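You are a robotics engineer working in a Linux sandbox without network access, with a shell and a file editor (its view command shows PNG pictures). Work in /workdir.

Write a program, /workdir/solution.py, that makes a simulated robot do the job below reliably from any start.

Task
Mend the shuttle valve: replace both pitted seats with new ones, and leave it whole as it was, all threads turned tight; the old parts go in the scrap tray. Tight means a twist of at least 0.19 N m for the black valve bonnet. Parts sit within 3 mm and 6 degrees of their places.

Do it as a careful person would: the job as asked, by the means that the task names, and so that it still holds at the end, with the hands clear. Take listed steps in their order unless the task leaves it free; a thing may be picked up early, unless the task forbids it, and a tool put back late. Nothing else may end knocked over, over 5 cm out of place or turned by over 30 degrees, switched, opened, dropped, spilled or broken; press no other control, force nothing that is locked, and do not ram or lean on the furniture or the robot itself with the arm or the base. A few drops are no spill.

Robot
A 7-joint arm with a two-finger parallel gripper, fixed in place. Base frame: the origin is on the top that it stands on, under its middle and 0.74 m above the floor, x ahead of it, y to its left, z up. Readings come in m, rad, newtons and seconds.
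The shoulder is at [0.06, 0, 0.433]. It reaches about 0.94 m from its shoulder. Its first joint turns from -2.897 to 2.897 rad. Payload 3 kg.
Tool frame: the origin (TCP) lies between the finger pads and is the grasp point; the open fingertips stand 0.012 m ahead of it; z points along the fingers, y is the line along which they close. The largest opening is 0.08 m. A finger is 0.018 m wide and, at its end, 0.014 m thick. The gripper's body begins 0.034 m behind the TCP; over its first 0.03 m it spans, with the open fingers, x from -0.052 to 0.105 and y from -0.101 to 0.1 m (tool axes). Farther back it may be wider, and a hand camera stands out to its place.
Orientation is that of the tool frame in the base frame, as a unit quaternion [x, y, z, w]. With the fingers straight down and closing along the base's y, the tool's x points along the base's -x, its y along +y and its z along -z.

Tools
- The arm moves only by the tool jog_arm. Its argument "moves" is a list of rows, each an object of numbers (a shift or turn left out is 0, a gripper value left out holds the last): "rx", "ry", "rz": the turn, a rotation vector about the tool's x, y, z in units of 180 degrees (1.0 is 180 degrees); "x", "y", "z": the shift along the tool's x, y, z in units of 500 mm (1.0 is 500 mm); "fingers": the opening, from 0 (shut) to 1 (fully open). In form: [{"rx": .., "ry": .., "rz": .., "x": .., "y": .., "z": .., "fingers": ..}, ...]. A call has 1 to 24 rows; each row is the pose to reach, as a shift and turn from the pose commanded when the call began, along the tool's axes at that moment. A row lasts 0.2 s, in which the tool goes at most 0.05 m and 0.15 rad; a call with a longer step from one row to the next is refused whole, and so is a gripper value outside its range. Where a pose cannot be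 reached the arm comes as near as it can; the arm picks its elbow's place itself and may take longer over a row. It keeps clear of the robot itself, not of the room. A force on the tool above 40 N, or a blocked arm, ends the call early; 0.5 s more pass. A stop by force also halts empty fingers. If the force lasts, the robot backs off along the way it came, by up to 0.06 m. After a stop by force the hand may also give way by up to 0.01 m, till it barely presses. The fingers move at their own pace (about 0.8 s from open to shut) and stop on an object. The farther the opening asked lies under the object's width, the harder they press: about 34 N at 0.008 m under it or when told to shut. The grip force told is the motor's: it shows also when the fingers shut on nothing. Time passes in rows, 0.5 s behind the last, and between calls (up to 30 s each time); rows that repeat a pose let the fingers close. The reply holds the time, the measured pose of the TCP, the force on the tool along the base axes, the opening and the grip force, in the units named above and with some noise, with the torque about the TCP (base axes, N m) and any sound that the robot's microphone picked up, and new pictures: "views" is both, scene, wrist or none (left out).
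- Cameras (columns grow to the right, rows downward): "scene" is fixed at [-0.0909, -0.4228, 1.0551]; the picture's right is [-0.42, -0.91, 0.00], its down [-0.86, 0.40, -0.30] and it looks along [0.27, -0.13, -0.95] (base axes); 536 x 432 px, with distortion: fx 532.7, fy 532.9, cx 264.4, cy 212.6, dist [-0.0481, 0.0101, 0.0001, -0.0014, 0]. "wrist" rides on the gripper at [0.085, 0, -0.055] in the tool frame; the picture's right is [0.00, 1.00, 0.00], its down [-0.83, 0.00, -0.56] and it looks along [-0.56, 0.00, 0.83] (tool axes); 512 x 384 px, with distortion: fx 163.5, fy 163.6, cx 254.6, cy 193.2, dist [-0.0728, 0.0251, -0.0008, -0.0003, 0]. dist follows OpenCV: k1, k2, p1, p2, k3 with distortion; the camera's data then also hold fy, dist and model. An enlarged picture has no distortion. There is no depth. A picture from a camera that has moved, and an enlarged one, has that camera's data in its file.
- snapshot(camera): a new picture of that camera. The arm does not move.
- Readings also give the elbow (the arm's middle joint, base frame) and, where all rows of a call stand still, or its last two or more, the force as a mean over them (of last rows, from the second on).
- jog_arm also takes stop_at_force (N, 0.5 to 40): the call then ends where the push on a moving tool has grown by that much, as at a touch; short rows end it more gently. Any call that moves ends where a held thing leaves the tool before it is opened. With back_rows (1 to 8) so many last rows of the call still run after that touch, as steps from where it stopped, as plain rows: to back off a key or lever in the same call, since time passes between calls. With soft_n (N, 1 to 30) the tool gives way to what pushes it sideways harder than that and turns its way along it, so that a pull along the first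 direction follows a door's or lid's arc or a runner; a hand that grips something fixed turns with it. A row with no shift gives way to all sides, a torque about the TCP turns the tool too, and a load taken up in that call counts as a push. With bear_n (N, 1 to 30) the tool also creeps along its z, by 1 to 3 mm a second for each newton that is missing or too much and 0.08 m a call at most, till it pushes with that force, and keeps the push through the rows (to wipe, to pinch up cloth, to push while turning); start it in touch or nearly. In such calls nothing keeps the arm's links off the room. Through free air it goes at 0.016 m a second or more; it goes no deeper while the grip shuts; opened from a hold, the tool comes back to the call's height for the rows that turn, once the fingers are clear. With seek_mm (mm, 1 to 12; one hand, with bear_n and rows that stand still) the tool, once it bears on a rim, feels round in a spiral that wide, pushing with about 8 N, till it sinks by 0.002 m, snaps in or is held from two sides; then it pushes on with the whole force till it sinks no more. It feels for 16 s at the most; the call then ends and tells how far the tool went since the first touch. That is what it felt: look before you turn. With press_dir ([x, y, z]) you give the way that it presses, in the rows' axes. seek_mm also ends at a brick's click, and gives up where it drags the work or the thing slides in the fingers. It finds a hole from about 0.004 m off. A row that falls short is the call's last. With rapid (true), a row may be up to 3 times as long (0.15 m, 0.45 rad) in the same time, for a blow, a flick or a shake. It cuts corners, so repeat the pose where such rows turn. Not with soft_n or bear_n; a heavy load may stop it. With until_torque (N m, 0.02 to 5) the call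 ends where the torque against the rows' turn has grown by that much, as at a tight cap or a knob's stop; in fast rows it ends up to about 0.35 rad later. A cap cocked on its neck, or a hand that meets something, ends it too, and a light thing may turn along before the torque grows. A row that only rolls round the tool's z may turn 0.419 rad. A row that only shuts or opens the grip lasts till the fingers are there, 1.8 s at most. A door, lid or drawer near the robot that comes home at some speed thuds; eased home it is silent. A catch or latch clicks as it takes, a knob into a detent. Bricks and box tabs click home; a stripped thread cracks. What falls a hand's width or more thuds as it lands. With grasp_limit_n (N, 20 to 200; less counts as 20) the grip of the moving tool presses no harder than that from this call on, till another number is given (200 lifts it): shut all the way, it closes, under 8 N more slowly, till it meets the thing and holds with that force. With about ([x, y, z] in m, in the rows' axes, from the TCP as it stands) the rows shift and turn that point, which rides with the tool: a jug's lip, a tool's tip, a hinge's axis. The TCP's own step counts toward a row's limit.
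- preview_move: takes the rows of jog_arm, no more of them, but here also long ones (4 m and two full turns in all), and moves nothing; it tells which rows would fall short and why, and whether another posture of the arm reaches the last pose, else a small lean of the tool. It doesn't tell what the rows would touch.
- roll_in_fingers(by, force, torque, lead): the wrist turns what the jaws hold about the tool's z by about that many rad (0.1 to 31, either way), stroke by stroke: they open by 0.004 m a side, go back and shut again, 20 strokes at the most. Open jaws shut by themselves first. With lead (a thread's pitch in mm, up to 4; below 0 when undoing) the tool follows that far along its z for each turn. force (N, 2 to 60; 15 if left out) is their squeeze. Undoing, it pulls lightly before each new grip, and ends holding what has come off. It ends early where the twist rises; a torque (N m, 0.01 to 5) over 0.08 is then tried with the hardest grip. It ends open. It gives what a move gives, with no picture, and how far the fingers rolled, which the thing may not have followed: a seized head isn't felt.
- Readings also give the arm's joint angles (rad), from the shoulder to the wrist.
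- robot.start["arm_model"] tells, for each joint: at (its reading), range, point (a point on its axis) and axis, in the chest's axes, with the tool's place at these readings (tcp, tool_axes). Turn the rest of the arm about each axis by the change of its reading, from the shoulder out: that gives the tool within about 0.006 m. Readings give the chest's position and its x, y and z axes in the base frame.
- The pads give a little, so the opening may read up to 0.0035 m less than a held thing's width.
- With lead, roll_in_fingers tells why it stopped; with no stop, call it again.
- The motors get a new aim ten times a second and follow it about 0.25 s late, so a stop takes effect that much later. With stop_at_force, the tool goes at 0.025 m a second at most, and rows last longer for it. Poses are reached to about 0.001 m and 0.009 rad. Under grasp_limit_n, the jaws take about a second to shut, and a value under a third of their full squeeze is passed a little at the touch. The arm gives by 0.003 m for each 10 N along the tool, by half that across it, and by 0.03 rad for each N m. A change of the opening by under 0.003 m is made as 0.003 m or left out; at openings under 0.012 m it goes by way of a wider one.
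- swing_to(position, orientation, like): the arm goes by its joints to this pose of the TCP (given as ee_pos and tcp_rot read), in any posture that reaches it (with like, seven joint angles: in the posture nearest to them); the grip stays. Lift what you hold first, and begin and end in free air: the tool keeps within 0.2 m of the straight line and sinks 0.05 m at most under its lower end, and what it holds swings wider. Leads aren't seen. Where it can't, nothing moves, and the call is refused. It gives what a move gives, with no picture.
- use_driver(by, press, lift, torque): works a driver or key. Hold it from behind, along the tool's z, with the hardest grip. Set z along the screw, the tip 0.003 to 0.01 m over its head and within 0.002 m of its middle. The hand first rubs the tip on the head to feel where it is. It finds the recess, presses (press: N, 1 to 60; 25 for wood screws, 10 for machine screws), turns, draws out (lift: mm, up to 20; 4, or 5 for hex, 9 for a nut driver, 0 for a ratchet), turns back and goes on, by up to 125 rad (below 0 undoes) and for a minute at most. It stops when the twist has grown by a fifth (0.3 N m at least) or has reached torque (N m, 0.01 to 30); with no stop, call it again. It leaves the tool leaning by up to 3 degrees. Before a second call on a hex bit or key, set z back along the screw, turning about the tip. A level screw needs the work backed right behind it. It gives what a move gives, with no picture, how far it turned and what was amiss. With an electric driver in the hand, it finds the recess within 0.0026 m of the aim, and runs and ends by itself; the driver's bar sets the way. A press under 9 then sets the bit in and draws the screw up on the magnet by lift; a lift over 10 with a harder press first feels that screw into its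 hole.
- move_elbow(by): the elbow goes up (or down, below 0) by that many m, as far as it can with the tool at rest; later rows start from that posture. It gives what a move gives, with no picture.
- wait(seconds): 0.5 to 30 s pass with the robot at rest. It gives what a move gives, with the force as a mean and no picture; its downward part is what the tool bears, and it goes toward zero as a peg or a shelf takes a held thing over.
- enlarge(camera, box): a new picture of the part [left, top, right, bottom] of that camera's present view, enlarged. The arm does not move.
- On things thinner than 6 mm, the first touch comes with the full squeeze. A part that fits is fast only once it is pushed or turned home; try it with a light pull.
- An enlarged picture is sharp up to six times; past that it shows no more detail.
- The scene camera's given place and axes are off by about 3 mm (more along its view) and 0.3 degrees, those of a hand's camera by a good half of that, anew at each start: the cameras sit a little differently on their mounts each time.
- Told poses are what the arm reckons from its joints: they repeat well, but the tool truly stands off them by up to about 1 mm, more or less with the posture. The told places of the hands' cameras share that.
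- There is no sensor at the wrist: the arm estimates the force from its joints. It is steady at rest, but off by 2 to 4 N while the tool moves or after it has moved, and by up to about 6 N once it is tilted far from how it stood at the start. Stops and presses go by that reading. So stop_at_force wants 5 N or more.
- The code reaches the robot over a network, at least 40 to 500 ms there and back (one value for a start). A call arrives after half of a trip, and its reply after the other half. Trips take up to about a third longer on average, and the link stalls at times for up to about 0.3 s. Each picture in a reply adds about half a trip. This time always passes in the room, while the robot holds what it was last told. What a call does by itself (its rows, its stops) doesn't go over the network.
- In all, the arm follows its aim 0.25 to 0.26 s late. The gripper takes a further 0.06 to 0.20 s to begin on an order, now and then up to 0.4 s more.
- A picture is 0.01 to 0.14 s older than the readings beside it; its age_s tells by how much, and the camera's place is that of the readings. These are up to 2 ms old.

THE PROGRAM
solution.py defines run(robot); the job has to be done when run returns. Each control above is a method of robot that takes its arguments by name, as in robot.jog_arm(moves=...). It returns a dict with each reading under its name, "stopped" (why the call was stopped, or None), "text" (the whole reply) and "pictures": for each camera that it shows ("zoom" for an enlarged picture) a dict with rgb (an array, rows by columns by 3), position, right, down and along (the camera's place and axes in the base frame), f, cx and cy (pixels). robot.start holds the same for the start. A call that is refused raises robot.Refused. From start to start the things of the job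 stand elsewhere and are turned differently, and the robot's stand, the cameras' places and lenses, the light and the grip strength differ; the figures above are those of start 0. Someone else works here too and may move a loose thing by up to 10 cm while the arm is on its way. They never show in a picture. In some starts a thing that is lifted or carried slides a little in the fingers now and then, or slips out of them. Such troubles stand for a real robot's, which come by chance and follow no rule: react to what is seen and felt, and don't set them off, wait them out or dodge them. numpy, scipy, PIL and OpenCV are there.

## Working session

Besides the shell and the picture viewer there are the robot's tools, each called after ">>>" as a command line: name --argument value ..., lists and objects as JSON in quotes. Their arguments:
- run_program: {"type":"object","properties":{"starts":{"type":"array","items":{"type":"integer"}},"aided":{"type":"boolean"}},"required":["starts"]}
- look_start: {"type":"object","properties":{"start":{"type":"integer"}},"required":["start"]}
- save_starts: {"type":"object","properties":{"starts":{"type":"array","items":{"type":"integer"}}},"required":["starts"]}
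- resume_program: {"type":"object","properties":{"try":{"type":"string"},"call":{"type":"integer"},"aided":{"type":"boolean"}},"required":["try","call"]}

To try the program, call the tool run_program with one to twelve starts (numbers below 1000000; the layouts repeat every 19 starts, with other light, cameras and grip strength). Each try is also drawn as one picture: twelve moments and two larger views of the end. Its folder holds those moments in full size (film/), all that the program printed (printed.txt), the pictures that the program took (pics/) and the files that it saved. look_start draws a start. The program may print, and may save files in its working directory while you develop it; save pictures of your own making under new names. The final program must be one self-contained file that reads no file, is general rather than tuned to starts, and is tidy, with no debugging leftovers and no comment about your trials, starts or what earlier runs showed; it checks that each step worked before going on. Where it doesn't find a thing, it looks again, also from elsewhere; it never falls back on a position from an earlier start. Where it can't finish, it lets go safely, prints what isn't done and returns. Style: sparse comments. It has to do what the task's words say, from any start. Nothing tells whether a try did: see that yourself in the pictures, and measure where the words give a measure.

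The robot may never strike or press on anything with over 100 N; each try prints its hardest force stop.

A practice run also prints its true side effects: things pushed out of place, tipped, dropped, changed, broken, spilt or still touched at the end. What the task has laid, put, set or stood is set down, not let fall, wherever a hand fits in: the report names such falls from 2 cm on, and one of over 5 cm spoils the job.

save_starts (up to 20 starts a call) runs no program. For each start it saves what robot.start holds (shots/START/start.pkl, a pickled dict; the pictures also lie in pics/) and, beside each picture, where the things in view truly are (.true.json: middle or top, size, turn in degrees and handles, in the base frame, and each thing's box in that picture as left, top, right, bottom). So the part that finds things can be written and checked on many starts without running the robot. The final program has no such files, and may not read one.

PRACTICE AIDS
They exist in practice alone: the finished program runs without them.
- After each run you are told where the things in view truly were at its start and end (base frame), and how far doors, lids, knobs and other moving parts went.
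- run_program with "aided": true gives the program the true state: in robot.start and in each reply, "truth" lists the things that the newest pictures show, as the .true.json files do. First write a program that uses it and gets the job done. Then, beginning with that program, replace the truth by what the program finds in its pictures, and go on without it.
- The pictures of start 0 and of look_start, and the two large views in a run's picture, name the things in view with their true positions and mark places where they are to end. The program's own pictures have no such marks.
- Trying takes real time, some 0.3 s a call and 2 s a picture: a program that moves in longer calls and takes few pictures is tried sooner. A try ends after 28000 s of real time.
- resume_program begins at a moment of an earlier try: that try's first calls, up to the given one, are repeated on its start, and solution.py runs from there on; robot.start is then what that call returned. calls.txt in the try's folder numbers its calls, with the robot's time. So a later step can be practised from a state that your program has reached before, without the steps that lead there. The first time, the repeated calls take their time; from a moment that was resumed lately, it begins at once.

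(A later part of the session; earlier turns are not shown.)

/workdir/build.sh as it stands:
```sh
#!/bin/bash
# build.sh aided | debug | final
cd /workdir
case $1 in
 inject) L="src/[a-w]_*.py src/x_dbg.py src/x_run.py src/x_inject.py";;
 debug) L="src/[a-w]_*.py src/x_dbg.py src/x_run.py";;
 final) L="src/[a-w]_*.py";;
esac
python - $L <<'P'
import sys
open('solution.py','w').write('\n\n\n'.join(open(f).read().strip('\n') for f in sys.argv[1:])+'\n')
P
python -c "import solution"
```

```bash
cd /workdir && cat src/d_pic.py src/e_parts.py
```

```text
class Picture:
    """A picture with its camera."""

    def __init__(self, data):
        self.rgb = np.asarray(data["rgb"], np.float32)
        self.position = np.array(data["position"], float)
        self.axes = np.array([data["right"], data["down"], data["along"]], float)
        self.focal = np.array([data["f"], data.get("fy", data["f"])], float)
        self.centre = np.array([data["cx"], data["cy"]], float)
        self.dist = np.array(data.get("dist", np.zeros(5)), float)
        self.size = np.array(self.rgb.shape[1::-1])

    def project(self, points):
        local = (points - self.position) @ self.axes.T
        xy = np.clip(local[..., :2] / np.maximum(local[..., 2:], 1e-6), -3, 3)
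        if self.dist.any():
            k1, k2, p1, p2, k3 = self.dist
            x, y = xy[..., 0], xy[..., 1]
            r = x * x + y * y
            xy = np.stack([x * k + 2 * p1 * x * y + p2 * (r + 2 * x * x),
                           y * k + 2 * p2 * x * y + p1 * (r + 2 * y * y)], -1)
        return xy * self.focal + self.centre

    def inside(self, pixels, border=1):
        return ((pixels >= border) & (pixels <= self.size - 1 - border)).all(-1)

    def scale(self, point):
        """Pixels to the metre at that point."""
        return self.focal[0] / max((point - self.position) @ self.axes[2], 1e-3)

    def edge_map(self, sigma):
        """The colour gradient's outer product (xx, xy, yy), scaled to the height of a step."""
        smooth = cv2.GaussianBlur(np.log(self.rgb + 30), (0, 0), sigma)
        gy, gx = (g * 2.5 * sigma for g in np.gradient(smooth, axis=(0, 1)))
        return np.dstack([(gx * gx).mean(2), (gx * gy).mean(2), (gy * gy).mean(2)])

    def contrast(self, sigma):
        return np.sqrt(self.edge_map(sigma)[..., ::2].sum(2))


def sample(image, pixels):
    uv = pixels.reshape(-1, 2).astype(np.float32)
    padded = np.vstack([uv, np.zeros((-len(uv) % 1024, 2), np.float32)]).reshape(-1, 1024, 2)
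    values = cv2.remap(image, padded, None, cv2.INTER_LINEAR)
    return values.reshape(-1, *image.shape[2:])[:len(uv)].reshape(pixels.shape[:-1] + image.shape[2:])


def edge_strength(edge_map, pixels, normals):
    """How strong an edge with that normal lies at each pixel."""
    xx, xy, yy = np.moveaxis(sample(edge_map, pixels), -1, 0)
    u, v = normals[..., 0], normals[..., 1]
    across = np.maximum(xx * u * u + 2 * xy * u * v + yy * v * v, 0)
    return np.maximum(np.sqrt(across) - np.sqrt(np.maximum(xx + yy - across, 0)), 0)


class Edges:
    """Points on a model's edges, with their directions, to be laid over a picture."""

    def __init__(self, picture, points, tangents):
        seen = picture.inside(picture.project(points), 3)
        self.picture, self.points, self.tangents = picture, points[seen], tangents[seen]

    def normals(self):
        along = unit(self.picture.project(self.points + 1e-4 * self.tangents) - self.picture.project(self.points))
        return along[:, ::-1] * (1, -1)

    def scores(self, edge_map, shifts):
        """The share of the model that lies on edges, for each shift."""
        if len(self.points) < 12:
            return np.zeros(len(shifts))
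        strength = edge_strength(edge_map, self.picture.project(self.points + shifts[:, None]), self.normals())
        return (strength / (strength + 0.08)).mean(1)

    def offsets(self, edge_map, reach):
        """The distance to the nearest edge along each normal, and that edge's weight."""
        steps = np.arange(-reach - 0.5, reach + 0.75, 0.5)
        normals = self.normals()[:, None]
        strength = edge_strength(edge_map, self.picture.project(self.points)[:, None] + steps[:, None] * normals, normals)
        before, middle, after = strength[:, :-2], strength[:, 1:-1], strength[:, 2:]
        peaks = np.where((middle > before) & (middle >= after), middle, 0)
        best = (peaks * np.exp(-(steps[1:-1] / reach) ** 2)).argmax(1)
        a, b, c, peak = (m[np.arange(len(best)), best] for m in (before, middle, after, peaks))
        fine = np.clip(0.5 * (a - c) / np.minimum(a - 2 * b + c, -1e-9), -1, 1)
        return steps[1:-1][best] + 0.5 * fine, peak ** 2 / (peak ** 2 + 0.06 ** 2)

    def refine(self, pivot, freedoms, rounds=8):
        """Settle on the picture's edges; each freedom is the likely shift and turn (6 numbers).

        Gives the shift of the pivot, the turn about it and the share of the model that is seen.
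        """
        freedoms = np.array(freedoms, float)
        amounts, start, tangents = np.zeros(len(freedoms)), self.points, self.tangents
        if len(start) < 12:
            return np.zeros(3), np.eye(3), 0.0
        edge_map = self.picture.edge_map(1.2)
        for reach in np.linspace(5, 2, rounds):
            offsets, weights = self.offsets(edge_map, reach)
            weights = weights / (1 + (offsets / (0.4 * reach)) ** 2) ** 2
            drift = freedoms[:, None, :3] + np.cross(freedoms[:, None, 3:], self.points - pivot)
            moved = self.picture.project(self.points + 0.01 * drift) - self.picture.project(self.points)
            slope = (100 * moved * self.normals()).sum(-1)
            weighted = slope * weights * 40 / len(weights)
            amounts += np.linalg.solve(weighted @ slope.T + np.eye(len(amounts)), weighted @ offsets - amounts)
            shift, spin = np.split(amounts @ freedoms, 2)
            turn = Rotation.from_rotvec(spin).as_matrix()
            self.points, self.tangents = (start - pivot) @ turn.T + pivot + shift, tangents @ turn.T
        offsets, weights = self.offsets(edge_map, 2)
        return shift, turn, float((weights * (np.abs(offsets) < 1.3)).mean())


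def shifting(*vectors):
    return [np.r_[v, 0, 0, 0] for v in vectors]


def turning(*vectors):
    return [np.r_[0, 0, 0, v] for v in vectors]


def segments(pairs, spacing=0.001):
    points, tangents = [], []
    for a, b in np.array(pairs, float):
        count = max(2, int(np.linalg.norm(b - a) / spacing))
        points.append(a + (np.arange(count)[:, None] + 0.5) / count * (b - a))
        tangents.append(np.tile(unit(b - a), (count, 1)))
    return np.vstack(points), np.vstack(tangents)


class Part:
    """A shape in mm: round profiles of (radius, height) pairs from its foot up, and upright prisms."""

    def __init__(self, outer=(), inner=(), bands=(), prisms=(), enough=0.4):
        self.outer, self.inner, bands = (np.array(p, float).reshape(-1, 2) / 1000 for p in (outer, inner, bands))
        self.circles = np.vstack([self.outer, self.inner, bands])
        self.prisms = [(np.array(corners, float) / 1000, low / 1000, high / 1000) for corners, low, high in prisms]
        self.lines = [line for corners, low, high in self.prisms for a, b in zip(corners, np.roll(corners, -1, 0))
                      for line in ((flat(a, low), flat(b, low)), (flat(a, high), flat(b, high)), (flat(a, low), flat(a, high)))]
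        self.hull = np.vstack([ring(r, z, 12) for r, z in self.outer] + self.lines)
        self.radius, self.height = np.linalg.norm(self.hull[:, :2], axis=1).max(), self.hull[:, 2].max()
        self.enough = enough

    def covers(self, points, skin=1e-4):
        radius, z = np.linalg.norm(points[..., :2], axis=-1), points[..., 2]
        solid = np.zeros(z.shape, bool)
        if len(self.outer):
            solid = (radius < np.interp(z, *self.outer.T[::-1], 0, 0) - skin) & (z < self.height - skin)
        for corners, low, high in self.prisms:
            inward = unit(np.roll(corners, -1, 0) - corners)[:, ::-1] * (-1, 1)
            depth = (points[..., :2] @ inward.T - (corners * inward).sum(1)).min(-1)
            solid |= (depth > skin) & (z > low + skin) & (z < high - skin)
        if len(self.inner):
            solid &= radius > np.interp(z, *self.inner.T[::-1], 0) + skin
        return solid


class Pose:
    """Where a part is: the middle of its foot and its axes, with the share of its edges that was seen."""

    def __init__(self, part, foot, axes=np.eye(3), support=0.0):
        self.part, self.foot, self.axes, self.support = part, np.array(foot, float), axes, support
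        self.axis = axes[:, 2]
        self.middle, self.top = self.at(part.height / 2), self.at(part.height)
        self.tilt = math.acos(np.clip(self.axis[2], -1, 1))
        self.askew, self.lying = self.tilt > 0.1, self.tilt > 0.75
        self.yaw = math.atan2(*axes[1::-1, 2 if self.askew else 0])

    def at(self, height):
        return self.foot + height * self.axis

    def world(self, points):
        return np.asarray(points) @ self.axes.T + self.foot

    def local(self, points):
        return (points - self.foot) @ self.axes

    def moved(self, shift, turn=np.eye(3), pivot=0.0):
        return Pose(self.part, turn @ (self.foot - pivot) + pivot + shift, turn @ self.axes, self.support)

    def turned(self, angle):
        return self.moved(0.0, rot_z(angle), self.middle)

    def flipped(self):
        return Pose(self.part, self.top, self.axes * (-1, 1, -1), self.support)

    def outline(self):
        return self.world(self.part.hull)

    @property
    def base(self):
        """The point under the middle that is level with the lowest edge."""
        return flat(self.middle, self.outline()[:, 2].min())

    @property
    def peak(self):
        return self.outline()[:, 2].max()

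    def edges(self, picture, screens=(), spacing=0.001):
        """The rims, flanks and ridges that the camera sees past the part itself and the screens."""
        part, lines = self.part, list(self.part.lines)
        x, y, _ = self.local(picture.position)
        for (r0, z0), (r1, z1) in zip(part.outer, part.outer[1:]):
            for side in (-1, 1) if r0 == r1 and math.hypot(x, y) > 1.2 * r0 else ():
                spoke = rot_z(math.atan2(y, x) + side * math.acos(r0 / math.hypot(x, y)))[:, 0] * r0
                lines.append((flat(spoke, z0), flat(spoke, z1)))
        pieces = [segments(lines, spacing)] if lines else []
        for radius, z in part.circles:
            rim = ring(radius, z, max(12, int(math.tau * radius / spacing)))
            pieces.append((rim, unit(np.cross(UP, rim))))
        points, tangents = (np.vstack(column) for column in zip(*pieces))
        points, tangents = self.world(points), tangents @ self.axes.T
        seen = unscreened(picture, points, [self, *screens])
        return Edges(picture, points[seen], tangents[seen])


def resting(part, point, yaw=0.0, tilt=0.0):
    """The part on a level face, its middle over that point of the face."""
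    pose = Pose(part, np.zeros(3), rot_z(yaw) @ rot_y(tilt))
    return pose.moved(point - pose.base)


def unscreened(picture, points, screens):
    depths = np.r_[np.arange(0.0005, 0.012, 0.0007), np.arange(0.012, 0.1, 0.002)]
    rays = points[:, None] + unit(picture.position - points)[:, None] * depths[:, None]
    return ~np.any([screen.part.covers(screen.local(rays)).any(1) for screen in screens], 0)


def span(reach, step):
    count = math.ceil(reach / step)
    return np.arange(-count, count + 1) * step


def match(picture, guesses, reach, freedoms, screens=(), ways=np.eye(3)[:2], keep=3, shun=()):
    """The pose that fits best: each guess is shifted along the ways, clear of the shunned points, and the best settle."""
    pixel = 1 / picture.scale(guesses[0].middle)
    step = max(2 * pixel, 0.0005, np.max(reach) / 16)
    spacing = max(3 * pixel, 0.001, guesses[0].part.radius / 25)
    shifts = grid(*[span(r, step) for r in np.broadcast_to(reach, len(ways))]) @ np.array(ways)
    edge_map, ranked = picture.edge_map(max(0.6 * step / pixel, 1.2)), []
    for guess in guesses:
        scores = guess.edges(picture, screens, 1.5 * spacing).scores(edge_map, shifts)
        for point in shun:
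            scores[np.linalg.norm(guess.middle + shifts - point, axis=1) < 0.013] = 0
        ranked.append((scores.max(), guess.moved(shifts[scores.argmax()])))
    settled = []
    for _, pose in sorted(ranked, key=lambda item: -item[0])[:keep]:
        shift, turn, pose.support = pose.edges(picture, screens, spacing).refine(pose.middle, freedoms)
        settled.append(pose.moved(shift, turn, pose.middle))
    return max(settled, key=lambda pose: pose.support)


ON_LEVEL = shifting(*np.diag([0.003, 0.003, 0.0005])) + turning(0.05 * UP)

ANY_WAY = shifting(*np.eye(3) * 0.004) + turning(*np.eye(3) * 0.1)
def rectangle(half_x, half_y, x=0, y=0):
    return [(x - half_x, y - half_y), (x + half_x, y - half_y), (x + half_x, y + half_y), (x - half_x, y + half_y)]


SEAT = Part(outer=[(10.85, 0), (11.85, 1), (11.85, 20.9), (10.85, 22)],
            inner=[(6.85, 0), (5.35, 1.6), (5.35, 20.4), (6.85, 22)],
            bands=[(11.75, 9.4), (11.75, 12.2)])
SHUTTLE = Part(outer=[(3.3, 0), (4.8, 2), (4.8, 13), (9.3, 13), (9.9, 13.7), (9.9, 25.6), (9.3, 26.3), (4.8, 26.3),
                      (4.8, 37.3), (3.3, 39.3)])
BONNET = Part(outer=[(20, 0), (20, 12), (17, 17), (17, 63), (10.5, 77), (10.5, 92), (9.5, 93)],
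              prisms=[(ring(20.8, 0, 6)[:, :2], 63.8, 76.3)])
NECK = Part(outer=[(16.3, 1.5), (16.3, 10.5), (15.2, 12.5)], inner=[(12.3, 1), (12.3, 11), (13, 12.5)])
BODY = Part(prisms=[(rectangle(70, 40), 0, 8), (rectangle(40, 30), 8, 54)])
HOLDER = Part(inner=[(5.5, 5), (5.5, 15), (6.5, 16)], prisms=[(rectangle(22, 18), 0, 16)])
TRAY = Part(prisms=[(rectangle(70, 2, y=48), 4, 28), (rectangle(70, 2, y=-48), 4, 28), (rectangle(2, 46, x=68), 4, 28),
                    (rectangle(2, 46, x=-68), 4, 28), (rectangle(70, 50), 0, 4)], enough=0.3)

HOLDER_PLACE = (-0.18, -0.01, 0.0)
LEAFLET_HALF, LEAFLET_TOP, LEAFLET_DEPTH = 0.21, (0.14, 0.265), 0.193
BODY_TOP, TRAY_FLOOR, HOLDER_FLOOR = 0.054, 0.004, 0.005
LOWER_SEAT_FOOT, SHUTTLE_FOOT, UPPER_SEAT_FOOT, LOOSE_BONNET_FOOT = 0.058, 0.067, 0.093, 0.060
PITCH, STROKE, STROKES = 0.0015, math.tau / 3, 12

# A grip: the part's width there, and the TCP's height over its foot.
Grip = collections.namedtuple("Grip", "width height")
SEAT_MIDDLE, SEAT_TOP = Grip(0.024, 0.015), Grip(0.024, 0.0225)
SHUTTLE_PIN, BONNET_HEX = Grip(0.0096, 0.0393), Grip(0.036, 0.068)
RAISING_GRIPS = {SEAT: Grip(0.024, 0.012), SHUTTLE: Grip(0.02, 0.0265), BONNET: Grip(0.034, 0.052)}
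```

```bash
cd /workdir && cat src/f_cue.py src/f_eye.py src/g_bench.py
```

```text
def silhouette(picture, points, margin=2):
    """The pixels that the hull of these points covers."""
    mask = np.zeros(picture.rgb.shape[:2], np.uint8)
    ahead = points[(points - picture.position) @ picture.axes[2] > 0.005]
    if len(ahead) > 2:
        hull = cv2.convexHull(np.clip(picture.project(ahead), -5000, 5000).round().astype(np.int32))
        cv2.fillConvexPoly(mask, hull, 1)
        cv2.polylines(mask, [hull], True, 1, 2 * margin + 1)
    return mask > 0


class Overview:
    """A wide picture, with maps from -1 to 1 of what is red, dark and printed; 0 where the hand hides the view."""

    def __init__(self, picture, hidden):
        self.picture, self.open = picture, ~hidden
        tone = np.log(cv2.GaussianBlur(picture.rgb, (0, 0), 0.7) + 30)
        light = tone.mean(2) - np.median(tone.mean(2)[self.open])
        ink = (picture.contrast(1.0) > 0.12) & self.open
        share = cv2.GaussianBlur(ink.astype(np.float32), (0, 0), 9) / (cv2.GaussianBlur(self.open.astype(np.float32), (0, 0), 9) + 0.01)
        near = np.ones((5, 5), np.uint8)
        cues = {"red": cv2.dilate((tone[..., 0] - tone[..., 1:].max(2) - 0.45) / 0.2, near),
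                "dark": (-light - 0.35) / 0.2,
                "white": cv2.dilate((light - 0.15) / 0.15, near),
                "print": (share - 0.12) / 0.1}
        self.cues = {name: (np.clip(cue, -1, 1) * self.open).astype(np.float32) for name, cue in cues.items()}

    def cue(self, name, points):
        return sample(self.cues[name], self.picture.project(points))

    def spots(self, level):
        """The points of that level where something small stands out, and how strongly."""
        xx, xy, yy = np.moveaxis(cv2.GaussianBlur(self.picture.edge_map(1.0) * self.open[..., None], (0, 0), 2.5), -1, 0)
        strength = np.sqrt(np.maximum((xx + yy) / 2 - np.hypot((xx - yy) / 2, xy), 0)) * self.open
        line = span(0.7, 0.002)
        cells = grid(line, line, [0.0]).reshape(len(line), len(line), 3) + flat(self.picture.position, level)
        laid = sample(strength.astype(np.float32), self.picture.project(cells))
        peaks = (laid == ndimage.maximum_filter(laid, 21)) & (laid > 0.03)
        return cells[peaks], laid[peaks]


def likely_places(views, marks, centre, count):
    """Score, place and yaw where the marks (cue, weight, points) best fit the views, best first."""
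    step, reach, pad = 0.006, 0.72, 70
    line = span(reach + pad * step, step)
    size, cells = len(line) - 2 * pad, grid(line, line, [0.0]).reshape(len(line), len(line), 3) + flat(centre)
    layers = {(name, z): np.mean([view.cue(name, cells + z * UP) for view in views], 0)
              for name, _, points in marks for z in set(points[:, 2])}
    best, best_yaw = np.full((size, size), -np.inf), np.zeros((size, size))
    for yaw in np.radians(np.arange(0, 360, 4)):
        score = np.zeros((size, size), np.float32)
        for name, weight, points in marks:
            for (i, j), z in zip((points @ rot_z(yaw).T / step).round().astype(int)[:, :2] + pad, points[:, 2]):
                score += weight / len(points) * layers[name, z][i:i + size, j:j + size]
        best_yaw[score > best] = yaw
        best = np.maximum(best, score)
    peaks = np.argwhere(best == ndimage.maximum_filter(best, 11))
    found = [(best[i, j], cells[i + pad, j + pad], best_yaw[i, j]) for i, j in peaks]
    return sorted(found, key=lambda item: -item[0])[:count]


def on_leaflet(across, up):
    """Points of the leaflet's face, in a frame at the middle of its front foot."""
    return grid(across, up) @ np.array([(LEAFLET_HALF, 0, 0), (0, *LEAFLET_TOP)])


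LEAFLET_MARKS = [("print", 1.0, on_leaflet(np.linspace(-0.9, 0.9, 8), np.linspace(0.08, 0.92, 6))),
                 ("print", -0.3, on_leaflet((-1.25, 1.25), np.linspace(0.08, 0.92, 6))),
                 ("print", -0.2, grid(np.linspace(-0.18, 0.18, 6), [-0.05], [0.0])),
                 ("dark", -0.5, on_leaflet(np.linspace(-0.9, 0.9, 8), np.linspace(0.08, 0.92, 6)))]
VALVE_MARKS = [("red", 1.0, np.array([(0, 0, 0.142)])),
               ("red", 0.6, grid((-0.053, 0.053), [0.0], [0.04])),
               ("dark", 0.5, grid([0.0], [0.0], (0.08, 0.1, 0.12))),
               ("dark", 0.7, grid((-0.06, 0.06), (-0.03, 0.03), [0.008])),
               ("dark", -0.5, grid((-0.095, 0.095), (-0.06, 0.0, 0.06), [0.0])),
               ("red", -1.0, grid((-0.06, 0.06), (-0.035, 0.035), [0.008])),
               ("white", 0.4, np.array([flat(HOLDER_PLACE, 0.016)]))]
TRAY_MARKS = [("red", 1.0, grid(np.linspace(-0.06, 0.06, 5), np.linspace(-0.04, 0.04, 4), [0.02])),
              ("red", -0.3, grid((-0.09, 0.09), (-0.04, 0.0, 0.04), [0.02])),
              ("red", -0.3, grid((-0.06, 0.0, 0.06), (-0.07, 0.07), [0.02]))]


def fit_leaflet(views, guesses):
    """The share of the leaflet's outline that shows, and its place and yaw, near the best of the guesses."""
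    corners = on_leaflet((-1, 1), (0, 1))[[0, 2, 3, 1]]
    points, tangents = segments(list(zip(corners, np.roll(corners, -1, 0))), 0.02)

    def settle(place, yaw, reach, step, sigma):
        shifts, options = grid(span(reach, step), span(reach, step), [0.0]), []
        maps = [view.picture.edge_map(sigma) * view.open[..., None] for view in views]
        for turned in yaw + span(3.5 * reach, 5 * step):
            laid = [Edges(view.picture, points @ rot_z(turned).T + place, tangents @ rot_z(turned).T) for view in views]
            scores = sum(edges.scores(edge_map, shifts) * len(edges.points) for edges, edge_map in zip(laid, maps))
            options.append((scores.max() / len(points) / len(views), place + shifts[scores.argmax()], turned))
        return max(options, key=lambda option: option[0])

    rough = [settle(place, yaw, 0.056, 0.008, 2.5) for _, place, yaw in guesses]
    return max((settle(place, yaw, 0.012, 0.003, 1.2) for _, place, yaw in rough), key=lambda option: option[0])
def pad_edges(gap):
    """The outline of the dark finger pads, in the tool frame."""
    x, front, back, half = 0.00825, 0.01015, -0.00545, gap / 2
    lines = []
    for s in (-1, 1):
        inner, outer, side = s * (half + 0.002), s * (half + 0.0075), s * (half + 0.00945)
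        lines += [((x, inner, front), (x, outer, front)), ((-x, inner, back), (-x, outer, back)),
                  ((x, side, front - 0.002), (x, side, back + 0.002))]
    return segments(lines, 0.0005)


def camera_error(picture, position, axes, gap):
    """The shift and turn (tool frame) that bring the hand's camera to its true place, and how surely the pads tell them."""
    points, tangents = pad_edges(gap)
    edges = Edges(picture, points @ axes.T + position, tangents @ axes.T)
    steps = span(0.007, 0.0007)
    shifts = grid(steps, steps, steps)
    coarse = shifts[edges.scores(picture.edge_map(2), shifts).argmax()]
    edges.points = edges.points + coarse
    fine, turn, support = edges.refine(picture.position, shifting(*np.eye(3) * 0.003) + turning(0.005 * picture.axes[2]))
    return -(coarse + fine) @ axes, axes.T @ turn.T @ axes, support


class Eyes:
    """The two cameras; the hand's camera is placed from the tool, on which it rides."""

    def __init__(self, robot, arm):
        self.robot, self.arm = robot, arm
        self.scene, self.wrist = (Picture(robot.start["pictures"][name]) for name in ("scene", "wrist"))
        self.mount, self.mount_axes = (self.wrist.position - arm.position) @ arm.axes, self.wrist.axes @ arm.axes
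        self.twist = np.eye(3)

    def placed(self, picture, camera):
        if camera == "wrist":
            axes = self.arm.axes
            picture.position = self.arm.position + axes @ self.mount
            picture.axes = picture.axes @ (axes @ self.twist @ axes.T).T
        return picture

    def view(self, camera):
        """The camera as it stands now, with an earlier picture."""
        self.wrist.axes = self.mount_axes @ self.arm.axes.T
        return self.placed(self.wrist if camera == "wrist" else self.scene, camera)

    def shot(self, camera):
        return self.placed(Picture(self.robot.snapshot(camera=camera)["pictures"][camera]), camera)

    def zoom(self, point, radius, camera="wrist"):
        """An enlarged picture of a ball round the point."""
        view = self.view(camera)
        pixels = view.project(point + radius * unit(grid(*[(-1.0, 0.0, 1.0)] * 3)))
        low, high = pixels.min(0), pixels.max(0)
        size = view.size * np.clip(((high - low) / view.size).max(), 1 / 6, 0.9)
        corner = np.clip((low + high - size) / 2, 0, view.size - size)
        box = [int(round(v)) for v in (*corner, *(corner + size))]
        return self.placed(Picture(self.robot.enlarge(camera=camera, box=box)["pictures"]["zoom"]), camera)

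    def calibrate(self):
        """Find the hand camera's true place from the pads; tells whether they showed clearly."""
        arm = self.arm
        picture = self.zoom(arm.position, 0.3 * arm.gap + 0.017)
        shift, turn, support = camera_error(picture, arm.position, arm.axes, arm.gap)
        if support > 0.75:
            self.mount, self.twist = self.mount + shift, turn @ self.twist
        return support > 0.75

    def fingers(self):
        half = self.arm.gap * 500
        shape = Part(prisms=[(rectangle(9, 8, y=s * (half + 8)), -40, 11) for s in (-1, 1)])
        return Pose(shape, self.arm.position, self.arm.axes)

    def overview(self):
        """A wide picture from the hand, less what the hand and its load hide."""
        arm, picture = self.arm, self.shot("wrist")
        half, pieces = arm.gap / 2, []
        for side in (-1, 1):
            pad = grid((-0.012, 0.012), side * (half + np.array([-0.001, 0.018])), (0.013, -0.005))
            root = grid((-0.013, 0.013), side * (half + np.array([0.014, 0.04])), [-0.036])
            pieces += [pad, np.vstack([pad[1::2], root])]
        pieces += [] if arm.load is None else [arm.load.outline()]
        hidden = np.any([silhouette(picture, piece @ arm.axes.T + arm.position) for piece in pieces], 0)
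        palm = picture.project(arm.position + arm.axes @ (0.03, 0, -0.034))
        hidden[int(palm[1]):] = True
        return Overview(picture, hidden)
class Thing:
    """A loose part: its pose if that is known, and the place where it was last."""

    def __init__(self, name, part, warm=False):
        self.name, self.part, self.warm = name, part, warm
        self.pose = self.last = None


def looks_warm(picture, pose):
    """Whether the part is brown or golden rather than grey."""
    _, green, blue = picture.rgb[silhouette(picture, pose.outline(), 0)].T + 8
    return np.median(green / blue) > 1.3


def postures(part, point):
    """The part on that point in each way that it may stand, lean or lie."""
    rings = [(0, 6), (90, 30)] if part is BONNET else [(0, 1), (25, 8), (48, 14), (70, 18), (90, 12)]
    whole = {0: math.pi / 3, 90: math.tau if part is BONNET else math.pi}
    return [resting(part, point, whole.get(tilt, math.tau) * i / count, math.radians(tilt))
            for tilt, count in rings for i in range(count)]


class Bench:
    """What is known of the things on the bench, and the looks that keep it true."""

    def __init__(self, arm, eyes):
        self.arm, self.eyes = arm, eyes
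        self.bonnet = Thing("bonnet", BONNET)
        self.shuttle = Thing("shuttle", SHUTTLE, warm=True)
        self.old = [Thing(f"old {level} seat", SEAT, warm=True) for level in ("lower", "upper")]
        self.new = [Thing(f"new {level} seat", SEAT) for level in ("lower", "upper")]
        self.things = [self.bonnet, self.shuttle, *self.old, *self.new]
        self.body = self.neck = self.holder = self.tray = None
        self.ground = [np.zeros(3)]
        scene = eyes.scene
        self.centre = scene.position - scene.axes[2] * scene.position[2] / scene.axes[2, 2]

    def note(self, thing, pose):
        thing.pose = pose
        self.arm.room.pop(thing.name, None)
        if pose is not None:
            thing.last = pose.base
            self.arm.room[thing.name] = Solid.post(pose.middle, apart(pose.outline(), pose.middle).max(), pose.peak)

    def note_fixture(self, name, pose):
        for i, (corners, _, top) in enumerate(pose.part.prisms):
            self.arm.room[name, i] = Solid.box(pose.foot, pose.yaw, *np.sort(corners, 0)[[0, -1]].T, top)
        return pose

    def note_valve(self, body):
        self.body, self.neck = self.note_fixture("valve", body), Pose(NECK, body.at(BODY_TOP), body.axes)
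        self.arm.room["ports"] = Solid.box(body.foot, body.yaw, (-0.061, 0.061), (-0.012, 0.012), 0.048)
        self.arm.room["neck"] = Solid.post(body.foot, NECK.radius, self.neck.peak)

    def note_tray(self, pose):
        carried = [thing for thing in self.things if self.tray and thing.pose and self.in_tray(thing.pose)]
        for thing in carried:
            turn = rot_z(math.remainder(pose.yaw - self.tray.yaw, math.pi))
            self.note(thing, thing.pose.moved(pose.foot - self.tray.foot, turn, self.tray.foot))
        self.tray = self.note_fixture("tray", pose)

    def stacked(self, point):
        """The names of the loose things that stand in line with that point."""
        return [thing.name for thing in self.things if thing.pose and apart(thing.pose.middle, point) < 0.006]

    def in_tray(self, pose):
        return (np.abs(self.tray.local(pose.middle)) < (0.062, 0.042, 0.025)).all()

    def screens(self, pose):
        """What may hide a part at that pose."""
        poses = [self.body, self.neck, self.holder, self.tray] + [thing.pose for thing in self.things]
        near = [p for p in poses if p and apart(p.foot, pose.foot) < 0.13
                and not (p.part is pose.part and (p.part.radius > 0.025 or np.linalg.norm(p.middle - pose.middle) < 0.015))]
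        return near + [self.eyes.fingers()] + ([self.arm.held] if self.arm.load else [])

    def sight(self, pose, reach=0.004):
        """Look at a part that should be near that pose; gives its pose or None."""
        part = pose.part
        picture = self.eyes.zoom(pose.middle, max(part.radius, part.height / 2.2) + reach + 0.006)
        turns = span(0.45, 0.11) if part is BONNET or pose.askew else span(0.2, 0.04) if part.prisms else [0.0]
        freedoms = ANY_WAY if pose.askew else ON_LEVEL
        found = match(picture, [pose.turned(a) for a in turns], reach, freedoms, self.screens(pose))
        return found if found.support > part.enough else None

    def look_at_load(self):
        """Measure how the held part sits in the fingers."""
        arm = self.arm
        pose, (x, y, z) = arm.held, arm.axes.T
        picture = self.eyes.zoom(pose.middle + 0.003 * z, max(pose.part.radius, pose.part.height / 2.2) + 0.012)
        guesses = [pose.moved(0.0, Rotation.from_rotvec(a * y).as_matrix(), arm.position) for a in span(0.3, 0.1)]
        freedoms = shifting(0.001 * x, 0.0004 * y, 0.002 * z) + turning(0.03 * y, 0.005 * x, 0.005 * z)
        found = match(picture, guesses, (0.004, 0.01), freedoms, [self.eyes.fingers()], ways=(x, z))
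        if found.support > pose.part.enough:
            arm.hold(found)

    def is_bare(self, point):
        picture = self.eyes.zoom(point, 0.045)
        disc = silhouette(picture, point + ring(0.032, 0), 0) & ~silhouette(picture, self.arm.held.outline(), 10)
        return (picture.contrast(2.0)[disc] > 0.1).mean() < 0.01

    def free_spots(self):
        """Roomy points of the bench between the things that stand on it, the handiest first."""
        hull = ConvexHull(np.array(self.ground)[:, :2]).equations
        points = grid(span(0.9, 0.01), span(0.9, 0.01), [0.0])
        points = points[(points[:, :2] @ hull[:, :2].T + hull[:, 2]).max(1) < 0]
        free = np.min([solid.distance(points + 0.003 * UP) for name, solid in self.arm.room.items() if name != "bench"], 0)
        radius = apart(points, self.arm.kin.shoulder)
        merit = np.minimum(free, 0.13) - 0.1 * apart(points, self.body.foot) - np.abs(radius - np.clip(radius, 0.4, 0.62)) / 2
        spots = []
        for point in points[np.argsort(-merit)][free[np.argsort(-merit)] > 0.045]:
            if len(spots) < 8 and all(apart(point, spot) > 0.04 for spot in spots):
                spots.append(point)
        return spots

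    def overviews(self, near, height=0.34):
        """Wide pictures from over that point, and then from elsewhere."""
        arm = self.arm
        plans = [(near, 0, 0, height), (near, 0, 1.5, height), (near, 0, -1.5, height)] if near is not None else []
        plans += [(self.centre, aside, turn, 0.4) for turn in (0, 1.2, -1.2) for aside in (-0.25, 0.25)]
        for point, aside, turn, z in plans:
            azimuth, radius = arm.kin.azimuth(point) + aside, np.clip(apart(point, arm.kin.shoulder), 0.4, 0.62)
            place = flat(arm.kin.shoulder, z) + radius * rot_z(azimuth)[:, 0]
            ways = arm.stances(lambda axes: [place], arm.shape(), [azimuth + math.pi + turn], (0.45, 0.3, 0.15, 0))
            if ways:
                arm.travel(place, ways[0][1])
                yield self.eyes.overview()

    def find_fixture(self, name, part, marks, near, views=()):
        views = list(views)
        for view in self.overviews(near):
            views.append(view)
            for score, place, yaw in likely_places(views, marks, self.centre, 2):
                seen = self.sight(Pose(part, place, rot_z(yaw)), 0.02) if score > 0.4 else None
                if seen:
                    return seen
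        raise Trouble(f"the {name} is not to be seen")

    def find_tray(self):
        self.note_tray(self.sight(self.tray, 0.015) or self.find_fixture("tray", TRAY, TRAY_MARKS, self.tray.foot))

    def survey(self):
        arm, eyes = self.arm, self.eyes
        views, calibrated = [Overview(eyes.scene, np.zeros(eyes.scene.rgb.shape[:2], bool))], False
        arm.room["leaflet"] = Solid.level(LEAFLET_TOP[1] + 0.005)
        for view in self.overviews(None):
            views.append(view)
            calibrated = calibrated or eyes.calibrate()
            if len(views) > 2:
                support, place, yaw = fit_leaflet(views, likely_places(views, LEAFLET_MARKS, self.centre, 6))
                if support > 0.32 and calibrated:
                    break
        if support > 0.25:
            face = (*unit(np.array([0, -LEAFLET_TOP[1], LEAFLET_TOP[0]])), 0.005)
            arm.room["leaflet"] = Solid.box(place, yaw, (-LEAFLET_HALF - 0.005, LEAFLET_HALF + 0.005),
                                            (-0.005, LEAFLET_DEPTH + 0.005), LEAFLET_TOP[1], [face])
        else:
            raise Trouble("the leaflet that stands in the arm's way is not to be made out")
        valve, tray = (likely_places(views, marks, self.centre, 1)[0][1] for marks in (VALVE_MARKS, TRAY_MARKS))
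        self.note(self.bonnet, Pose(BONNET, flat(valve, BODY_TOP)))
        self.note_valve(self.find_fixture("valve", BODY, VALVE_MARKS, valve, views))
        self.note(self.bonnet, Pose(BONNET, self.neck.foot, self.body.axes))
        for thing, z in ((self.old[0], LOWER_SEAT_FOOT), (self.shuttle, SHUTTLE_FOOT), (self.old[1], UPPER_SEAT_FOOT)):
            self.note(thing, Pose(thing.part, flat(self.neck.foot, z)))
        holder = Pose(HOLDER, self.body.world(HOLDER_PLACE), self.body.axes)
        self.holder = self.note_fixture("holder", self.sight(holder, 0.02) or holder)
        self.note_tray(self.find_fixture("tray", TRAY, TRAY_MARKS, tray, views))
        for seat in self.new:
            seat.last = self.holder.foot
            self.search(seat)
        self.ground += [self.body.foot, self.holder.foot, self.tray.foot, *(seat.last for seat in self.new)]

    def candidates(self, view, thing):
        """Points where the thing may rest, the likeliest first."""
        room, camera = self.arm.room, view.picture.position
        points, strength = view.spots(0.012)
        rays = points[:, None] + np.linspace(0, 1, 40)[:, None] * (camera - points)[:, None]
        masked = np.any([room[name].distance(rays).min(1) < 0.012 for name in ("leaflet", "stand")], 0)
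        masked |= apart(points, self.arm.kin.shoulder) > 0.92
        known = np.min([solid.distance(rays).min(1) for name, solid in room.items() if name != "bench"], 0) < 0.006
        cost = apart(points, thing.last) + 0.3 * known - np.minimum(strength, 0.15)
        found = [flat(points[i]) for i in np.argsort(cost) if not masked[i]][:14]
        on_valve = [flat(self.neck.foot, z) for z in (LOWER_SEAT_FOOT, UPPER_SEAT_FOOT)]
        if apart(thing.last, self.neck.foot) < 0.1:
            return on_valve[:1] + found[:3] + on_valve[1:] + found[3:]
        return found + on_valve[:1]

    def identify(self, thing, point, reach, enough):
        """Look whether the thing rests near that point in any posture; gives its pose or None."""
        part = thing.part
        guesses = postures(part, point)
        picture = self.eyes.zoom(guesses[0].middle, reach + 0.6 * part.height + 0.004)
        others = [other.pose.middle for other in self.things if other.pose]
        pose = match(picture, guesses, reach, ANY_WAY, self.screens(guesses[0]), keep=8, shun=others)
        if pose.support < enough or looks_warm(picture, pose) != thing.warm:
            return None
        if any(np.linalg.norm(pose.middle - middle) < 0.012 for middle in others):
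            return None
        if pose.tilt > math.pi / 2 and part is not BONNET:
            pose = pose.flipped()
        if not pose.askew:
            pose = resting(part, pose.base, pose.yaw)
        ray, level = pose.middle - picture.position, TRAY_FLOOR * self.in_tray(pose)
        if pose.base[2] < level + 0.005:
            pose = pose.moved(ray * (level - pose.base[2]) / ray[2])
        return pose

    def search(self, thing):
        """Find a thing that is not where it was, and check that those near it are still there."""
        arm = self.arm
        for view in self.overviews(thing.last):
            for point in self.candidates(view, thing):
                wide = thing.part is BONNET or point[2] > 0
                pose = self.identify(thing, point, 0.05 if wide else 0.02, 0.45)
                if pose:
                    break
            else:
                continue
            hover = flat(pose.middle, max(pose.peak + 0.08, 0.13))
            for _, stance in arm.stances(lambda axes: [hover], arm.shape(), leans=(0, 0.3))[:1]:
                arm.travel(hover, stance)
                pose = self.identify(thing, pose.base, 0.012, 0.45)
            if pose:
                return self.note(thing, pose)
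        raise Trouble(f"the {thing.name} is not to be seen")

    def review(self, near):
        """Look again at the things near that point that nothing covers, and forget those that have gone."""
        known = [thing for thing in self.things if thing.pose and apart(thing.pose.middle, near) < 0.12]
        uppermost = [thing for thing in known if not any(
            apart(other.pose.middle, thing.pose.middle) < 0.006 and other.pose.peak > thing.pose.peak for other in known)]
        if uppermost:
            next(self.overviews(near))
        for thing in uppermost:
            if not self.sight(thing.pose, 0.006):
                self.note(thing, None)
```

```bash
cd /workdir && cat src/x_dbg.py src/x_run.py t_plan.py t_why.py t_tray.py tr.sh fits.py dev.py
```

```text
import pickle
_LOG=open('trace.txt','w')
def say(*a): print(*a,file=_LOG,flush=True)
class Spy:
    def __init__(s, robot):
        s._r = robot; s.start = robot.start; s.Refused = robot.Refused; s.log = []; s.tag=''; s.last=robot.start; s.n=0
        s.things = robot.start.get('truth')
    def __getattr__(s, name):
        def f(**kw):
            try: r = getattr(s._r, name)(**kw)
            except s.Refused as e:
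                say('   REFUSED', name, e); raise
            s.n+=1
            if r.get('truth') is not None and r.get('pictures'): s.things = r['truth']
            if 'ee_pos' in r:
                s.last=r
                extra=[l[:110] for l in r['text'].split('\n') if not l.startswith(('time_s','ee_pos','tcp_rot','force:','moment:','finger_gap','grasp_force','joint angles','elbow','chest','joints allow','mean','stopped'))]
                say('  #%d'%s.n,name[:5],'t',r['time_s'],r['ee_pos'],'F',r['force'],'Mz',r['moment'][2],'g',r['finger_gap'],'q',np.round(r['joint angles'],2).tolist(),(r['stopped'] or '')[:60],extra or '')
            for k,p in (r.get('pictures') or {}).items():
                p=dict(p); p['rgb']=cv2.imencode('.png',p['rgb'])[1]
                s.log.append(dict(n=s.n,tag=s.tag,cam=kw.get('camera',k),zoom=k=='zoom',pic=p,truth=r.get('truth'),reading={a:s.last[a] for a in('ee_pos','tcp_rot','finger_gap','joint angles','time_s')}))
            return r
        return f
    def save(s): pickle.dump(s.log,open('log.pkl','wb'))
_NAMES={id(v):k for k,v in list(globals().items()) if isinstance(v,Part)}
_match=match; _SPY=[]
def match(picture,guesses,reach,freedoms,screens=(),**k):
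    r=_match(picture,guesses,reach,freedoms,screens,**k); g=guesses[len(guesses)//2]
    m=silhouette(picture,r.outline(),0); c=picture.rgb[m].T+8
    say('     match',_NAMES.get(id(g.part)),'sup %.2f'%r.support,'foot',(r.foot*1e3).round(1).tolist(),'d',((r.middle-g.middle)*1e3).round(1).tolist(),'tilt %.1f yaw %.1f'%(math.degrees(r.tilt),math.degrees(r.yaw)),'g/b %.2f'%(np.median(c[1]/c[2]) if m.any() else 0),'ANY' if len(guesses)>30 else '')
    if _SPY and _SPY[0].log: _SPY[0].log[-1].setdefault('fits',[]).append(dict(part=_NAMES.get(id(g.part)),foot=r.foot,axes=r.axes,support=r.support,guess=(g.foot,g.axes),cam=picture.position,cam_axes=picture.axes,pts=r.edges(picture,screens).points,screens=[(_NAMES.get(id(s.part)),s.foot,s.axes) for s in screens],n=len(guesses),reach=reach))
    return r
def _wrap(cls,name,loud=False):
    f=getattr(cls,name)
    def g(self,*a,**k):
        say('==',name,*[getattr(x,'name','') for x in a])
        try:
            r=f(self,*a,**k)
            if name in('is_bare','calibrate'): say('   ->',r)
            if name=='search' and _SPY[0].last['time_s']>100: p=a[0].pose; print('found',a[0].name,(p.middle*1e3).round().tolist(),'tilt',round(math.degrees(p.tilt)),'#',_SPY[0].n)
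            return r
        except Trouble as e:
            if not getattr(e,'told',0): say('!!',name,e); print('!!',name,*[getattr(x,'name','') for x in a][:1],e,'#',_SPY[0].n); e.told=1
            raise
    setattr(cls,name,g)
for _n in 'pick insert let_go lower discard set_aside withdraw'.split(): _wrap(Hand,_n)
for _n in 'reach unscrew screw_down'.split(): _wrap(Spanner,_n)
for _n in 'survey search review find_fixture is_bare'.split(): _wrap(Bench,_n)
_wrap(Eyes,'calibrate')
_fl=fit_leaflet
def fit_leaflet(v,g):
    r=_fl(v,g); say('   leaflet %.2f'%r[0],r[1].round(3),round(math.degrees(r[2]))); return r
_run=run
def run(robot):
    robot=Spy(robot); _SPY[:]=[robot]
    try: _run(robot)
    finally: robot.save()
from dev import *
import sys,time,multiprocessing as mp
A=pickle.load(open('layouts.pkl','rb'))
class Fake:
    class Refused(Exception): pass
    def __init__(s,k):
        s.start=pickle.load(open(f'shots/{k}/start.pkl','rb')); s.kin=Kinematics(s.start); s.r=dict(s.start,stopped=None,text=''); s.n=0; s.low=9; s.job=None; s.hits=[]
    def put(s,p,R,q): s.n+=1; s.r=dict(s.r,ee_pos=p,tcp_rot=Rotation.from_matrix(R).as_quat(),text='',**{'joint angles':q}); return s.r
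    def wait(s,seconds): return s.r
    def swing_to(s,position,like,orientation): return s.put(np.array(position),Rotation.from_quat(orientation).as_matrix(),np.array(like))
    def jog_arm(s,moves,**k):
        p0=np.array(s.r['ee_pos']); R0=Rotation.from_quat(s.r['tcp_rot']).as_matrix(); q=np.array(s.r['joint angles']); q70=q[6]
        for m in moves[::3]+moves[-1:]:
            rv=np.array([m['rx'],m['ry'],m['rz']])*math.pi; p=p0+R0@np.array([m['x'],m['y'],m['z']])*.5; R=R0@Rotation.from_rotvec(rv).as_matrix()
            c=[s.kin.inverse(p,R,q70+rv[2]+d,q) for d in(0,.15,-.15,.3,-.3)]; c=[x for x in c if x is not None]
            if not c: s.r=dict(s.r,text='out of reach'); return s.r
            q=c[0]
        s.r['finger_gap']=m['fingers']*.08 or s.width; return s.put(p,R,q)
def make(k):
    rb=Fake(k); job=Job(rb); b=job.bench; arm=job.arm
    T={t['name']:t for t in A[k]}; l=T['shuttle valve leaflet']; ly=math.radians(l['yaw']); t=T['scrap tray']; v=T['black valve bonnet']
    def grips(w): arm.width=rb.width=rb.r['finger_gap']=w; return True
    rb.width=.036; arm.grips=grips
    b.sight=lambda pose,reach=0:pose; b.look_at_load=lambda:None; b.is_bare=lambda p:True; b.review=lambda p:None
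    def survey():
        arm.room['leaflet']=Solid.level(.27); b.eyes.overview=lambda:None
        for _ in itertools.islice(b.overviews(None),2): pass
        face=(*unit(np.array([0,-LEAFLET_TOP[1],LEAFLET_TOP[0]])),0.005)
        arm.room['leaflet']=Solid.box(flat(l['centre'])-rot_z(ly)@[0,0.0965,0],ly,(-.215,.215),(-.005,.198),.265,[face])
        b.note_valve(Pose(BODY,flat(v['centre']),rot_z(math.radians(v['yaw'])))); b.note(b.bonnet,Pose(BONNET,b.neck.foot,b.body.axes))
        for th,z in((b.old[0],.058),(b.shuttle,.067),(b.old[1],.093)): b.note(th,Pose(th.part,flat(b.neck.foot,z)))
        b.holder=b.note_fixture('holder',Pose(HOLDER,b.body.world(HOLDER_PLACE),b.body.axes))
        b.note_tray(Pose(TRAY,flat(t.get('centre',t.get('top'))),rot_z(math.radians(t['yaw']))))
        for th,s in zip(b.new,[s for s in A[k] if s['name']=='new seat']): b.note(th,Pose(SEAT,flat(s['centre'])))
        b.ground+=[b.body.foot,b.holder.foot,b.tray.foot,*(s.last for s in b.new)]
        for near in (b.body.foot,b.tray.foot,b.holder.foot): next(b.overviews(near))
    b.survey=survey
    def sd(): 
        sp=job.spanner; sp.grip(); sp.turn(-STROKE,0); sp.grip(STROKE); sp.turn(-STROKE,0)
    job.spanner.screw_down=sd
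    job.log=[]; w=job.hand.withdraw
    def wd():
        e=sys.exc_info()[1]
        if not isinstance(e,Lost): job.log.append(f'{job.task}: {e}')
        w()
    job.hand.withdraw=wd
    return rb,job
def trial(a):
    k,seed=a; rb,job=make(k); b=job.bench; rng=np.random.default_rng(seed); t0=time.time(); what=''
    if seed:
        victim=[b.new[0],b.shuttle,b.bonnet,b.old[1],b.new[1],b.shuttle][seed%6]; cnt=[0]; nth=2 if victim in(b.shuttle,b.bonnet) and seed%12>=6 else 1
        lift=job.hand.lift; drop={}
        def lf(thing,pose):
            lift(thing,pose)
            if thing is victim:
                cnt[0]+=1
                if cnt[0]==nth: job.arm.load=None; raise Lost(job.arm.position)
        job.hand.lift=lf
        def search(thing):
            nonlocal what
            while True:
                p=flat(thing.last)+flat(rng.normal(0,.06,2)); pose=resting(thing.part,p,rng.uniform(0,6.28),math.pi/2)
                if min(s.distance(pose.outline()).min() for n,s in job.arm.room.items() if n!='bench')>.002: break
            what=f'{thing.name} at {np.round(b.body.local(p)[:2],2)} r={apart(p,job.arm.kin.shoulder):.2f}'; b.note(thing,pose)
        b.search=search
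    try: job.mend(); res='ok'
    except Trouble as e: res=f'FAIL {job.task}: {e}'
    return k,seed,res,what,rb.n,round(time.time()-t0),job.log
if __name__=='__main__':
    jobs=[(k,s) for k in range(19) for s in ([0] if len(sys.argv)<2 else [100*k*12+i for i in range(int(sys.argv[1]),int(sys.argv[2]))])]
    with mp.Pool() as P: R=P.map(trial,jobs,1)
    for r in R:
        if r[2]!='ok' or r[-1]: print(*r[:-1],r[-1][:1] if r[2]=='ok' else '')
    print(sum(r[2]=='ok' for r in R),'of',len(R),'max time',max(r[5] for r in R))
from t_plan import *
np.set_printoptions(precision=2,suppress=True,linewidth=200)
ro=Arm.route
def route(self,goal):
    try: return ro(self,goal)
    except Trouble:
        sh=self.shape(); print(' start',self.joints,self.position,'\n goal ',goal,self.kin.forward(goal)[0][7])
        D=self.distances(np.linspace(self.joints,goal,30),sh); E=self.distances([self.joints,goal],sh).min(1)
        for i,n in enumerate(self.room):
            if D[...,i].min()<.036: t,pt=np.unravel_index(D[...,i].argmin(),D.shape[:2]); print('   ',n,'%.3f'%D[...,i].min(),'t',t,'pt',pt,'/',len(sh),'ends',E[:,i]*1e3)
        raise SystemExit
Arm.route=route
for a in sys.argv[1:]:
    k,s=map(int,a.split(':'))
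    try: print(trial((k,s)))
    except SystemExit: print('^',a)
from t_plan import *
rb,job=make(6); b=job.bench; b.survey(); arm=job.arm; h=job.hand
arm.load=Pose(SEAT,[0,0,.0225],np.diag([1.,-1,-1])); arm.width=.024
for x in span(.048,.012):
    row=[]
    for y in span(.028,.014):
        f=h.ways_to_put(b.tray.world([x,y,.004]),(0,.15,.3,.45,.6,.75),yaws=b.tray.yaw+YAWS[::3]); row.append('%4.1f/%.2f'%(f[0][0],f[0][1].lean) if f else '    -    ')
    print('%.3f r=%.3f'%(x,apart(b.tray.world([x,0,0]),arm.kin.shoulder)),*row)
#!/bin/bash
# tr.sh RUN [sed range]
cat runs/$1*/trace.txt | sed -E 's/ q \[[^]]*\]//; s/\[.(zoom|pictures|true|truth).*$//; s/, /,/g' | cut -c1-${W:-170} | sed -n "${2:-1,\$}p"
# fits.py RUN [call numbers or part names] -> v/a.png
from dev import *
import sys
def panels(run,sel,scale=1):
    for n,L in logs(run+'*'):
        for e in L:
            F=e.get('fits',[])
            if str(e['n']) in sel or any(f['part'] in sel for f in F) or e['tag'] in sel:
                pic=Picture(e['pic'])
                if F: pic.position=F[-1]['cam']
                im=draw(pic,*[f['pts'] for f in F],scale=scale)
                cv2.putText(im,'%s #%d '%(n,e['n'])+' '.join('%s %.2f'%(f['part'],f['support']) for f in F),(4,14),0,.45,(255,255,0),1)
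                yield im
if __name__=='__main__':
    ims=list(panels(sys.argv[1],sys.argv[2:])); print(len(ims)); show(ims[:12],3 if len(ims)<10 else 4,1 if len(ims)<10 else .75)
import glob as _g
for _f in sorted(_g.glob('src/[a-w]_*.py')): exec(compile(open(_f).read(),_f,'exec'))
from tools import logs, show
import pickle
def draw(pic,*edges,scale=1):
    im=cv2.resize(pic.rgb.clip(0,255).astype(np.uint8),None,fx=scale,fy=scale,interpolation=cv2.INTER_CUBIC)
    for e,c in zip(edges,[(0,255,0),(0,255,255),(255,0,255),(255,255,0)]*5):
        P=e.points if hasattr(e,'points') else e
        for u,v in (pic.project(P)+0.5)*scale-0.5:
            if 0<=u<im.shape[1]-1 and 0<=v<im.shape[0]-1: im[int(round(v)),int(round(u))]=c
    return im
def tool(e): return np.array(e['reading']['ee_pos']),Rotation.from_quat(e['reading']['tcp_rot']).as_matrix()
def runs(pat='01[35]_start*'):
    for n,L in logs(pat):
        f=[e for e in L if e['tag']=='fingers']
        if not f: continue
        e=f[0]; p,R=tool(e); pic=Picture(e['pic']); s,T,sup=camera_error(pic,p,R,e['reading']['finger_gap']); m=(pic.position-p)@R+s
        for e in L:
            e['P']=Picture(e['pic']); e['cal']=(m,T,sup)
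            if e['cam']=='wrist': p,R=tool(e); e['P'].position=p+R@m; e['P'].axes=e['P'].axes@(R@T@R.T).T
        yield n,L
```

```bash
cd /workdir && ./build.sh debug && wc -l solution.py
```

```text
1640 solution.py
```

>>> run_program --starts '[0]' --aided true

```text
start 0: the program ran to its end; ended at 653 s after 347 calls; force stops 0; side effects: none; picture: runs/020_start0/film.png
truly, at the start (base frame, m): new seat middle [0.02, -0.413, 0.011], turned -48.0 degrees; new seat middle [0.147, -0.275, 0.011], turned 82.0 degrees; black valve bonnet middle [0.145, -0.69, 0.099], turned -90.0 degrees; red bonnet cap middle [0.145, -0.69, 0.139], turned -90.0 degrees; scrap tray top [0.287, -0.236, 0.004], turned -125.0 degrees
truly, at the end (base frame, m): black valve bonnet middle [0.145, -0.69, 0.099], turned 20.0 degrees; red bonnet cap middle [0.145, -0.69, 0.139], turned 20.0 degrees; pitted seat middle [0.292, -0.255, 0.015], turned -76.0 degrees; pitted seat middle [0.26, -0.276, 0.015], turned -55.0 degrees; scrap tray top [0.287, -0.236, 0.004], turned -125.0 degrees; shuttle valve leaflet middle [0.489, -0.419, 0.133], turned -90.0 degrees; scrap tray middle [0.287, -0.236, 0.014], turned -125.0 degrees
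The valve is mended.
```

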